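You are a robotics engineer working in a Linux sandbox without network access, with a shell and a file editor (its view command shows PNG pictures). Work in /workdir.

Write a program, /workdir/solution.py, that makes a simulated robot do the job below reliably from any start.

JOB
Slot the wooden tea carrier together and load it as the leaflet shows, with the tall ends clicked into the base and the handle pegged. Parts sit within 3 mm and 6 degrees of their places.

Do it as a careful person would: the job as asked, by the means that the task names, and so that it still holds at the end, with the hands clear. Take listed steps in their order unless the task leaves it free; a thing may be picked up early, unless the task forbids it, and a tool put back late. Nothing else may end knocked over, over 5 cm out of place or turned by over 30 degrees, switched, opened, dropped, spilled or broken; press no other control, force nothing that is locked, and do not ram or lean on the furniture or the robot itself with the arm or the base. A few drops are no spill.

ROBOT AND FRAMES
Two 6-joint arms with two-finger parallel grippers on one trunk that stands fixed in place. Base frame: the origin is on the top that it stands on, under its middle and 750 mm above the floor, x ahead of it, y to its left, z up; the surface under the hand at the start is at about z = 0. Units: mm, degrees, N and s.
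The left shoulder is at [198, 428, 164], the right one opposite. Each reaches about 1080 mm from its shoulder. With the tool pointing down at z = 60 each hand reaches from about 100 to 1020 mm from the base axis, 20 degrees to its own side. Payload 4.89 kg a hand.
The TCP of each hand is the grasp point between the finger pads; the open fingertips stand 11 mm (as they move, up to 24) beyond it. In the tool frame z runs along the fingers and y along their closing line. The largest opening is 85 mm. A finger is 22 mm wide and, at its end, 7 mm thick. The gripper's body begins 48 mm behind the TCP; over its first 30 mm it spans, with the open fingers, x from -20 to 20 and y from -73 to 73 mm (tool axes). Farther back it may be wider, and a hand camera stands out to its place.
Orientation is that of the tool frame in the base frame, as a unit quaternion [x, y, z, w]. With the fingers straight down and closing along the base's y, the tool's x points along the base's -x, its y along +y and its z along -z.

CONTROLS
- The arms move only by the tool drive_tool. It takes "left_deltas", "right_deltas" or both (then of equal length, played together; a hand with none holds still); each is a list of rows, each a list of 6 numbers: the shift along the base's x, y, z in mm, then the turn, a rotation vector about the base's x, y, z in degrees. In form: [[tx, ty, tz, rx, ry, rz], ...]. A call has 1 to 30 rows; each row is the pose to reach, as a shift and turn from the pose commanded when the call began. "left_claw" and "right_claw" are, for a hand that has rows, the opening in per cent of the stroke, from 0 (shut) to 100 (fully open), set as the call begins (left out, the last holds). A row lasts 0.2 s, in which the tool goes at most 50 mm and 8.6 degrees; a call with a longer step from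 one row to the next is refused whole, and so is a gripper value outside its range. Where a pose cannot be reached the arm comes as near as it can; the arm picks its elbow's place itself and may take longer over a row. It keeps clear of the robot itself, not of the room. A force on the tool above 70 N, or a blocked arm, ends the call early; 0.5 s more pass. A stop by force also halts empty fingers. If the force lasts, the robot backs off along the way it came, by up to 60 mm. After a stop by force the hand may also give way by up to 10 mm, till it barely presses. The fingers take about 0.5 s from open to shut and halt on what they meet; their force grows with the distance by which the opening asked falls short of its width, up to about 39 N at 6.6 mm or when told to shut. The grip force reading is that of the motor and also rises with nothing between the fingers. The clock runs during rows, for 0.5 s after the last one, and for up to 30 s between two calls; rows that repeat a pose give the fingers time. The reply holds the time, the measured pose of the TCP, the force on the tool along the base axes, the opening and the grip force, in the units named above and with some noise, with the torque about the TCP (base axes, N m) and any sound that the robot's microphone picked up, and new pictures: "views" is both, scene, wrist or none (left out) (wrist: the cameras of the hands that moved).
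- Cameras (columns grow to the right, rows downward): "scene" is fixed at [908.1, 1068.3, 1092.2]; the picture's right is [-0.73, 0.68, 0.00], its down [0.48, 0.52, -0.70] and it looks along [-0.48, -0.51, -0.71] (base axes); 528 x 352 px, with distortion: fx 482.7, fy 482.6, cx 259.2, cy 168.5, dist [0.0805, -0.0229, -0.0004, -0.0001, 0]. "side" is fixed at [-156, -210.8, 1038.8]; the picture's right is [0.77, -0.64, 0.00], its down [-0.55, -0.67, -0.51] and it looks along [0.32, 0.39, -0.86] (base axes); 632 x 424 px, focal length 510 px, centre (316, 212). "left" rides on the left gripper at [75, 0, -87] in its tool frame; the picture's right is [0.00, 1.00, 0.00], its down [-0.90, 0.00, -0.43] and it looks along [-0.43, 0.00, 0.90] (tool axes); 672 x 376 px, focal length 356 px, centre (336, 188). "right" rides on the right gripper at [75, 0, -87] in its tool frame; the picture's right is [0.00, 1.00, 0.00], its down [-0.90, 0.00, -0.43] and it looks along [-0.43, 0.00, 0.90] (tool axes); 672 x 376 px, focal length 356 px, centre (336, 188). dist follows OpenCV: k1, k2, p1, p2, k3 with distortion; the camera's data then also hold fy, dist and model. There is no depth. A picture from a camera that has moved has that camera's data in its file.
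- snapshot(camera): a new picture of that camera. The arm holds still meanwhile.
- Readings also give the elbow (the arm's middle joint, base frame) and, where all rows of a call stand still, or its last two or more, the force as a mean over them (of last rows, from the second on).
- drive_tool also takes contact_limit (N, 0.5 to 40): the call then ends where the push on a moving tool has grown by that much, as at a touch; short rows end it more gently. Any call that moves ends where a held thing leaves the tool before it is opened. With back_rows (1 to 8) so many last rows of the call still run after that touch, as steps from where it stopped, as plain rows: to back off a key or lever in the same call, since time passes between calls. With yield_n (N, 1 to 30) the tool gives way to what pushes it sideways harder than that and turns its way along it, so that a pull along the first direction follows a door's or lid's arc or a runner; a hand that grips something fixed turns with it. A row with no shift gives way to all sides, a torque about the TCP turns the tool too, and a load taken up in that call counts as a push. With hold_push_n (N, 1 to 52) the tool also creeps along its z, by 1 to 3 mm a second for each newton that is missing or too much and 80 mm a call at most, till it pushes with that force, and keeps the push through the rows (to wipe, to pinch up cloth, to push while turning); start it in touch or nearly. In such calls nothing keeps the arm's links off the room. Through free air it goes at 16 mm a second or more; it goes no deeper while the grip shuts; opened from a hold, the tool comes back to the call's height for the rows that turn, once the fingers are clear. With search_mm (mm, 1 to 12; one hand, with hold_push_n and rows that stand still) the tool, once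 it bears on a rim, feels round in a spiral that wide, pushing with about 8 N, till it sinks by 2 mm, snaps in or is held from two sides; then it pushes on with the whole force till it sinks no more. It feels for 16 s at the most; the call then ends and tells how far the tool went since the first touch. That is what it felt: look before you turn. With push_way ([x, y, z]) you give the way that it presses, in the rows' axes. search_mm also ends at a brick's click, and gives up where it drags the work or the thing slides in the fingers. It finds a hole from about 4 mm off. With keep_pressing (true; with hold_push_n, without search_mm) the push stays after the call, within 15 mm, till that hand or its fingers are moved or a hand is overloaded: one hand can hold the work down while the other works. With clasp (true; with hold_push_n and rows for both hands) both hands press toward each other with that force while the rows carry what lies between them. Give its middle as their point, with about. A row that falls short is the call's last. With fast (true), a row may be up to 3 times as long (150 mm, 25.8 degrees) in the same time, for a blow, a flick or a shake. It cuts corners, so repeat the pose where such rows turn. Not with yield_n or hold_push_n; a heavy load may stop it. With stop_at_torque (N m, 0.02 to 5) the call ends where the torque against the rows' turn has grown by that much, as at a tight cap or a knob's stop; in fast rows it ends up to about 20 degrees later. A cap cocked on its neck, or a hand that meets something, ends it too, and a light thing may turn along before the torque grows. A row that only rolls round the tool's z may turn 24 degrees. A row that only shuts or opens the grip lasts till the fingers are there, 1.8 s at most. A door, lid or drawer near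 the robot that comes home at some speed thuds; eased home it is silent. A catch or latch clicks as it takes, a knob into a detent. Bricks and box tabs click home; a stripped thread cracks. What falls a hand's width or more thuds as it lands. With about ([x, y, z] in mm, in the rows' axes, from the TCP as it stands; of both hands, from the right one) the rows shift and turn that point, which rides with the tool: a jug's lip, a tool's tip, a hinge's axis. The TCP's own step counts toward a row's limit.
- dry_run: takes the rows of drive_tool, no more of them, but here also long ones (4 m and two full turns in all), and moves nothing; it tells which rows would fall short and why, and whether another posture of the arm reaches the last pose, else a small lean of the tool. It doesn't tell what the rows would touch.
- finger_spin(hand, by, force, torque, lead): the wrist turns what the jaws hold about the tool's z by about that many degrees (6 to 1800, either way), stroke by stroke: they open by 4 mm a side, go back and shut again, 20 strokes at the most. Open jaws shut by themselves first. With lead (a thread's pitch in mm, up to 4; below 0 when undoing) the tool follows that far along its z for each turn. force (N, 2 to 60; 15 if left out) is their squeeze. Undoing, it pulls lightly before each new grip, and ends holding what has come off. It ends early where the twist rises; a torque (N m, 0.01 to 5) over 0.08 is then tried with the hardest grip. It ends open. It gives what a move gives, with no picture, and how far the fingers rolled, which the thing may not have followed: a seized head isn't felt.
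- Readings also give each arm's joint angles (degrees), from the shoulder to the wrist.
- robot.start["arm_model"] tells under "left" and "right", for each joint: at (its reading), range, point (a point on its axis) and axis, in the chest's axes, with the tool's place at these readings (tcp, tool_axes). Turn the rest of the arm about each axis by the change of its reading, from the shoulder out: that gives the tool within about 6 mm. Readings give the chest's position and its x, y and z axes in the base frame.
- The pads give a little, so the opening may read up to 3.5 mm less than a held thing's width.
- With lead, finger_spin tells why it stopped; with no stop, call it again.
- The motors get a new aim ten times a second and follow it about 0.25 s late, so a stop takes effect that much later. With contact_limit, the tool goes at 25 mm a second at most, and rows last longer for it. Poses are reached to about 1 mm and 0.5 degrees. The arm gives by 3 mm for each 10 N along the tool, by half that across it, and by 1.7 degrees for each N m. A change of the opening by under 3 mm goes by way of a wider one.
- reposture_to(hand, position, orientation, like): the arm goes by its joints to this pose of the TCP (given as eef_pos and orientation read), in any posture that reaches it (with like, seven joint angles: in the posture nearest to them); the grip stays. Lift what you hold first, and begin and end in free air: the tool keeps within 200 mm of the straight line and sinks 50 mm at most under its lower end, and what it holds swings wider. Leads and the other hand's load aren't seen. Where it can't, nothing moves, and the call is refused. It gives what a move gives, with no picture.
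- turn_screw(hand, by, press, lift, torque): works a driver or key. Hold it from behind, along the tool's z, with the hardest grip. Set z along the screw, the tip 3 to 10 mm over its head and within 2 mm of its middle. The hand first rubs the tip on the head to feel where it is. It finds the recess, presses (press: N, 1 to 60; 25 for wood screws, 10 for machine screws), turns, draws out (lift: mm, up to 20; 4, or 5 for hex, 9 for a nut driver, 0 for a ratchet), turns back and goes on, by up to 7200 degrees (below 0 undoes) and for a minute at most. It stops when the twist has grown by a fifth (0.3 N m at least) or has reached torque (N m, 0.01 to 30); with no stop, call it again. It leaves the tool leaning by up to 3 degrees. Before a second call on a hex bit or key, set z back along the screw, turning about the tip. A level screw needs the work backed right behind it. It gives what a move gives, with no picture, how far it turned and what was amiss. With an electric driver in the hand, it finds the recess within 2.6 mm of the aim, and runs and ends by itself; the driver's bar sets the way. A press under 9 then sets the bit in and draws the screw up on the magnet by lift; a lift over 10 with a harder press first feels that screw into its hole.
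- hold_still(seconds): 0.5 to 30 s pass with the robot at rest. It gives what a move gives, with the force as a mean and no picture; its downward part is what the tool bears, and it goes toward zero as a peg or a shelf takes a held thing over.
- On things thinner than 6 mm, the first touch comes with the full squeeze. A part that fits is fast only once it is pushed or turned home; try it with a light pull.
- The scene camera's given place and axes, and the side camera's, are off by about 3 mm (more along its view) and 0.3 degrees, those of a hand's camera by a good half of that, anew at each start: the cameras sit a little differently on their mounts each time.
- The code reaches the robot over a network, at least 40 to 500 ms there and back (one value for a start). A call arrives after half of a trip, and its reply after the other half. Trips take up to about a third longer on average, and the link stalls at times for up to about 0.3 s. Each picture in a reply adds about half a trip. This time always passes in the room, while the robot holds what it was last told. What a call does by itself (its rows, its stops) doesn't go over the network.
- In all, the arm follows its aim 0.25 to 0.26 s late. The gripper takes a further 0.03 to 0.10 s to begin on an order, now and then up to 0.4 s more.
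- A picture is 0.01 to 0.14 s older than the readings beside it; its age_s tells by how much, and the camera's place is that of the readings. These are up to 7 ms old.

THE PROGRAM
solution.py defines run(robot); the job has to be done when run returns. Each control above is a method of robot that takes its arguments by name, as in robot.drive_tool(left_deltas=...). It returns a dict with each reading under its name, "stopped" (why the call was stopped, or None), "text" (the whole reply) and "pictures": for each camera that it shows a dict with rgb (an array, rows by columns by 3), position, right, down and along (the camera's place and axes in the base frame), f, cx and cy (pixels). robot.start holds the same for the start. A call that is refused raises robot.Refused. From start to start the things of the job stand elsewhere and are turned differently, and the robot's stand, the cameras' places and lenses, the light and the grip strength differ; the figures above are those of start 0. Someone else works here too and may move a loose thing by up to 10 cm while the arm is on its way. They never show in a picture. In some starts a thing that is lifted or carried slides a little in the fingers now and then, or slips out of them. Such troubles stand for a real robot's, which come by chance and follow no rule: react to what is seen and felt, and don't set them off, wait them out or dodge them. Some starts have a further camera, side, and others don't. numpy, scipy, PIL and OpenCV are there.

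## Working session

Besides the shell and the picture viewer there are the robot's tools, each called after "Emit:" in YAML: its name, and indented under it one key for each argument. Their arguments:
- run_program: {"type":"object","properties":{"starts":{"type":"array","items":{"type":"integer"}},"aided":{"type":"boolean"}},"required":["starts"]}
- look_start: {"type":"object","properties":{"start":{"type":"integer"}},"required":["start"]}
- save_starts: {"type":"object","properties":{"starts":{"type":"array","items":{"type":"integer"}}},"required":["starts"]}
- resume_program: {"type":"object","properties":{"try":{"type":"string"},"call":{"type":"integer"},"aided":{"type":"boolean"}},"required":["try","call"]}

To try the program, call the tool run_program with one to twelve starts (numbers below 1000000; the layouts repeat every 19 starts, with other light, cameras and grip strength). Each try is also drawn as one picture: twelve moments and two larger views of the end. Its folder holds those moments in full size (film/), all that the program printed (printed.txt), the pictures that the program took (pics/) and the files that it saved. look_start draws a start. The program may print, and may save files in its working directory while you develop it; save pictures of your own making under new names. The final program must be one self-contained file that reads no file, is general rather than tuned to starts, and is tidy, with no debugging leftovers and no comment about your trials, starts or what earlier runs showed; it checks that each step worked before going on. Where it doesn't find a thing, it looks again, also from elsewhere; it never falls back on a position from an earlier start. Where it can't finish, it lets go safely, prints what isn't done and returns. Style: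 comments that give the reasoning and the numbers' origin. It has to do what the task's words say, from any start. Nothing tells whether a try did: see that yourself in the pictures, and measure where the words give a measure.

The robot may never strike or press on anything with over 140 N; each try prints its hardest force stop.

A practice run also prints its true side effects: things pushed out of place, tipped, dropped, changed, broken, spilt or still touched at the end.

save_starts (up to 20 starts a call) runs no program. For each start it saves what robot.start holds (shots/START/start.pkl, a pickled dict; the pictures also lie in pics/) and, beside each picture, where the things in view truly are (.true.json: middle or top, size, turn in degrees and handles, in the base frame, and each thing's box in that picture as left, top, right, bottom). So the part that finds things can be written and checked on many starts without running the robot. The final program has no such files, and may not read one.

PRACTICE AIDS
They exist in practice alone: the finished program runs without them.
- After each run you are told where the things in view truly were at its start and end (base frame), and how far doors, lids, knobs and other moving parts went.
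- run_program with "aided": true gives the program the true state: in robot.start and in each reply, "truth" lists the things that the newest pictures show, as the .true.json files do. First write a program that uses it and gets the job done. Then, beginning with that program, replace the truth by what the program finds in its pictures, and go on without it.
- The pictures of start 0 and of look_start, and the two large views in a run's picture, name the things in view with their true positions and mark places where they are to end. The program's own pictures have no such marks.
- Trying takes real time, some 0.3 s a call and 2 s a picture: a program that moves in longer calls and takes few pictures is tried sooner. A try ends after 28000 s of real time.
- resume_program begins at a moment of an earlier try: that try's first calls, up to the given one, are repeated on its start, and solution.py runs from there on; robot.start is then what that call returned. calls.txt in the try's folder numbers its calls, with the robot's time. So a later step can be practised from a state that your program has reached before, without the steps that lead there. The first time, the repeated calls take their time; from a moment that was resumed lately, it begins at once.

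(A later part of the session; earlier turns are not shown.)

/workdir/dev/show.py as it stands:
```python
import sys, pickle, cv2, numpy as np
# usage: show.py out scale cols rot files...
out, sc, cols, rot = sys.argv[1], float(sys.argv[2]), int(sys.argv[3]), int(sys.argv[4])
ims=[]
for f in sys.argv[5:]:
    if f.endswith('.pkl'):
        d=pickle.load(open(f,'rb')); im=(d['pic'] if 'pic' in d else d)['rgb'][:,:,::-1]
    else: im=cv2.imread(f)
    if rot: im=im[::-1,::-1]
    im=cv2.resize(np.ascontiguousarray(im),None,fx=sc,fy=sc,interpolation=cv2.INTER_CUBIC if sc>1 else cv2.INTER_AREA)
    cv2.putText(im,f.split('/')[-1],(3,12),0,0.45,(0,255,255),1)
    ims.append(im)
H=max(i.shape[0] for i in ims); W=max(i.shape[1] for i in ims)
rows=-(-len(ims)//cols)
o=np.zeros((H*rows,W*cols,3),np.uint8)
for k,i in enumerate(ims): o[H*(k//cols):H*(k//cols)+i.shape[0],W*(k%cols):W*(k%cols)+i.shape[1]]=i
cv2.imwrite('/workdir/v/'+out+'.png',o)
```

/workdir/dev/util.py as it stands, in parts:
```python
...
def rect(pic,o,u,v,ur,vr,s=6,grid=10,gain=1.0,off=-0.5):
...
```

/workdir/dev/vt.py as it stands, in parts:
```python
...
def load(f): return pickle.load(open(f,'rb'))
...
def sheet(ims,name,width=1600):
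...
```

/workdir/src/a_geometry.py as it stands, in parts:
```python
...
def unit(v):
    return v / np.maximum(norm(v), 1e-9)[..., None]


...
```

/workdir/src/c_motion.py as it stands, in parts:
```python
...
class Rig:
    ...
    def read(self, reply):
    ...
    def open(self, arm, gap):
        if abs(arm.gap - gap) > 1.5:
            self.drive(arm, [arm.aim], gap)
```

View /workdir/v/b.png

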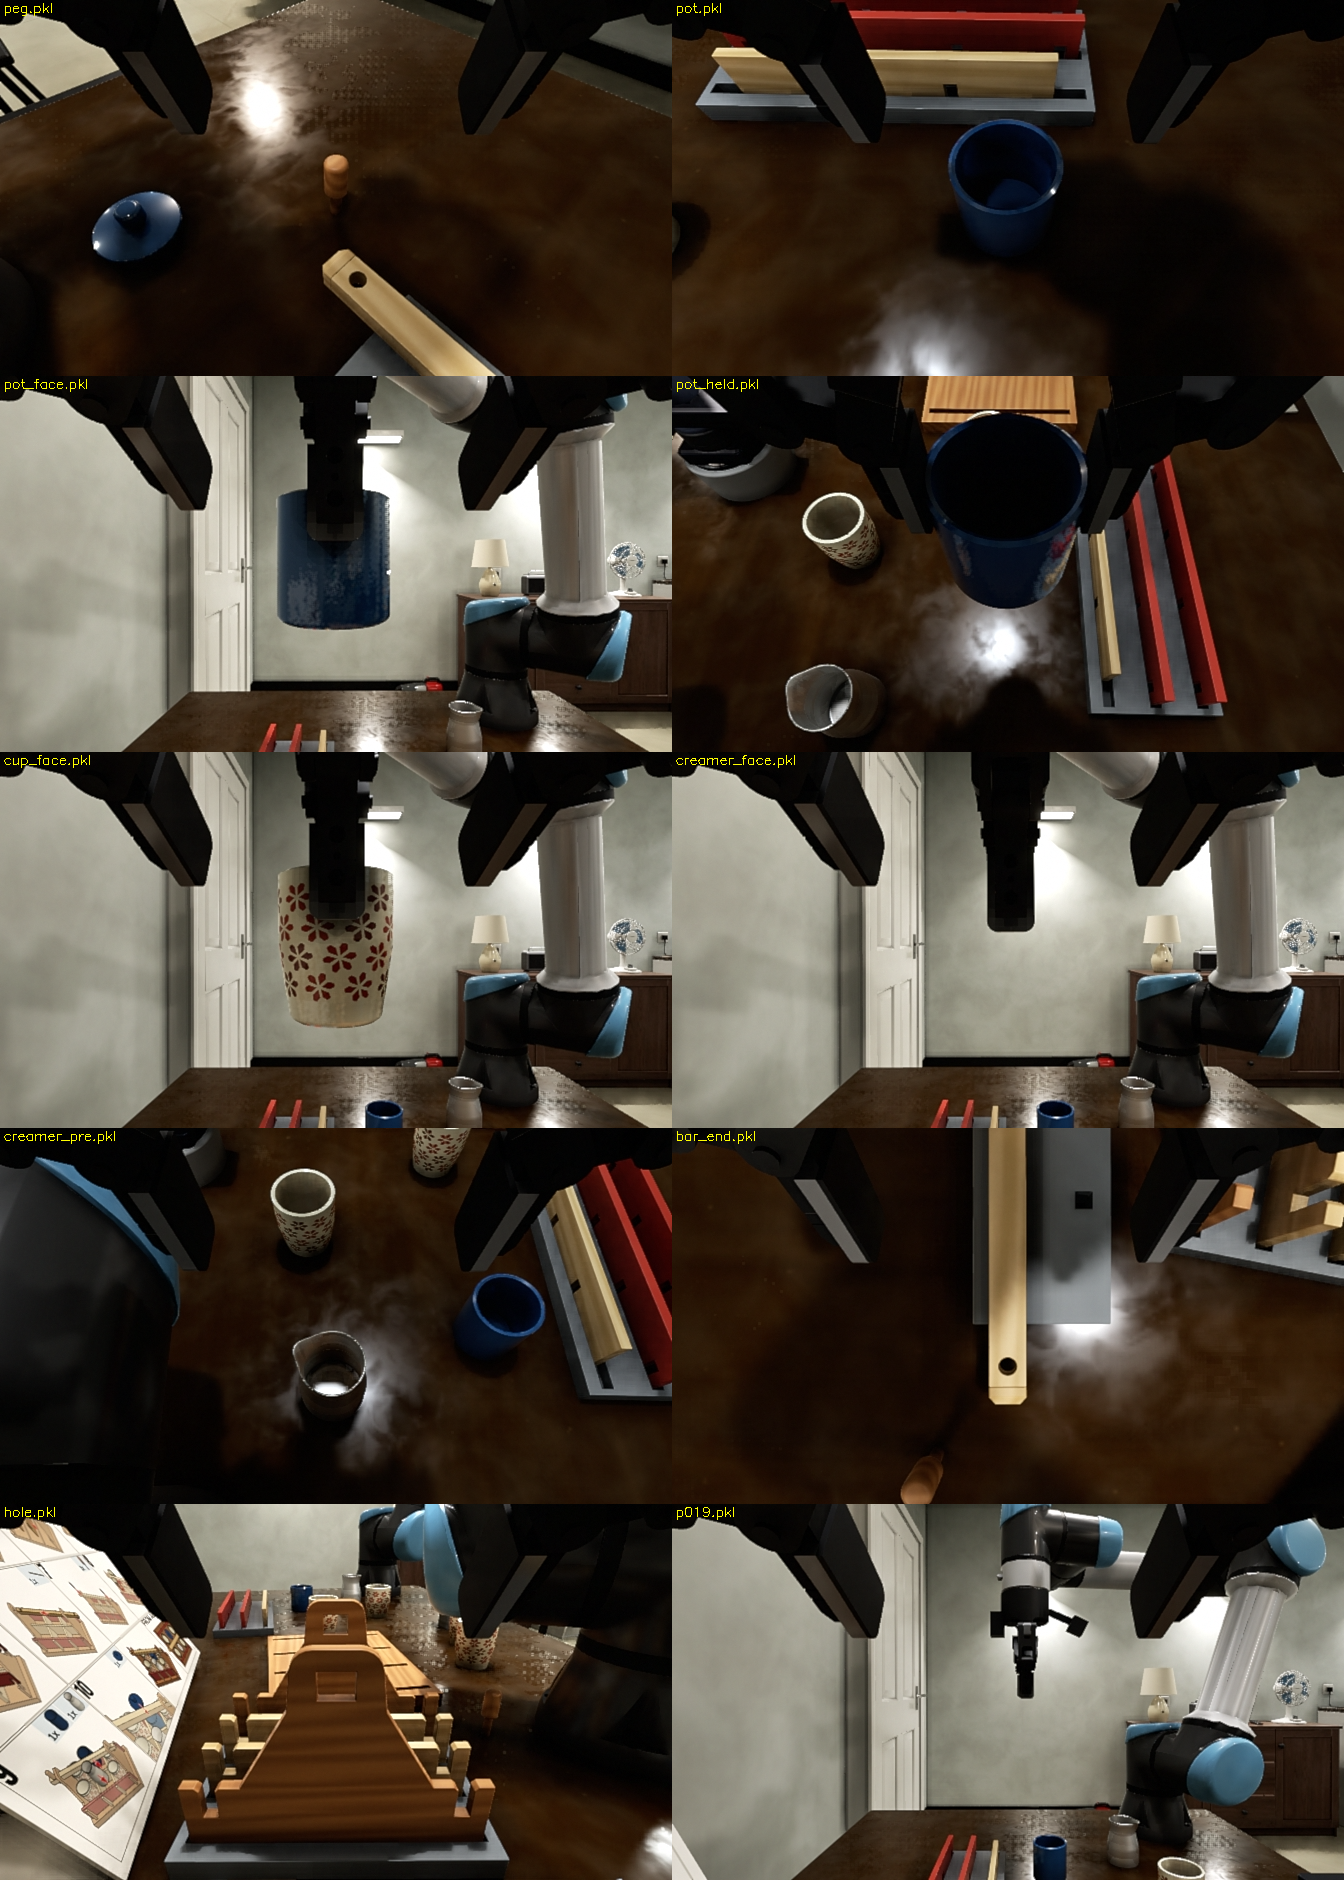

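```bash
cd /workdir && cat > /tmp/t3.py <<'EOF'
exec(open('/workdir/dev/vt.py').read())
sys.path.insert(0,'/workdir/dev'); from util import rect
R='/workdir/runs/'
def side(f,c,w=36,h=(-6,84),gain=1.6,s=5):
    p=load(R+f+'.pkl')['pic']; d=np.r_[c,0]-p['position']; d[2]=0; d=unit(d); u=np.cross(d,Z)
    return rect(p,np.r_[c,0],u,Z,(-w,w),h,s,10,gain)
def top(f,c,z,w=36,gain=1.6,s=5):
    p=load(R+f+'.pkl')['pic']
    return rect(p,np.r_[c,z],X,Y,(-w,w),(-w,w),s,10,gain)
ims=[side('004_start0/p019',(177,-272),gain=1),side('004_start0/pot_face',(177,-272),gain=1),top('004_start0/creamer_top',(177,-272),74),top('004_start0/creamer_pre',(177,-272),74),top('004_start0/pot_held',(177,-272),74),
 side('004_start0/peg',(148,664),20,(-6,60),2,7),side('004_start0/peg',(70,561),gain=2,h=(-40,60)),top('004_start0/peg',(70,561),8,gain=2),side('004_start0/hole',(192,395),20,(-6,60),2,7),side('002_start0/ends0',(192,395),20,(-6,80),2,6)]
p=load(R+'003_start0/leaf7.pkl')['pic']
sheet(ims,'a',1500)
EOF
python3 /tmp/t3.py; python3 dev/show.py b 1 2 1 runs/003_start0/leaf{0,1,3,4,6,7}.pkl
```

```text
(no output)
```

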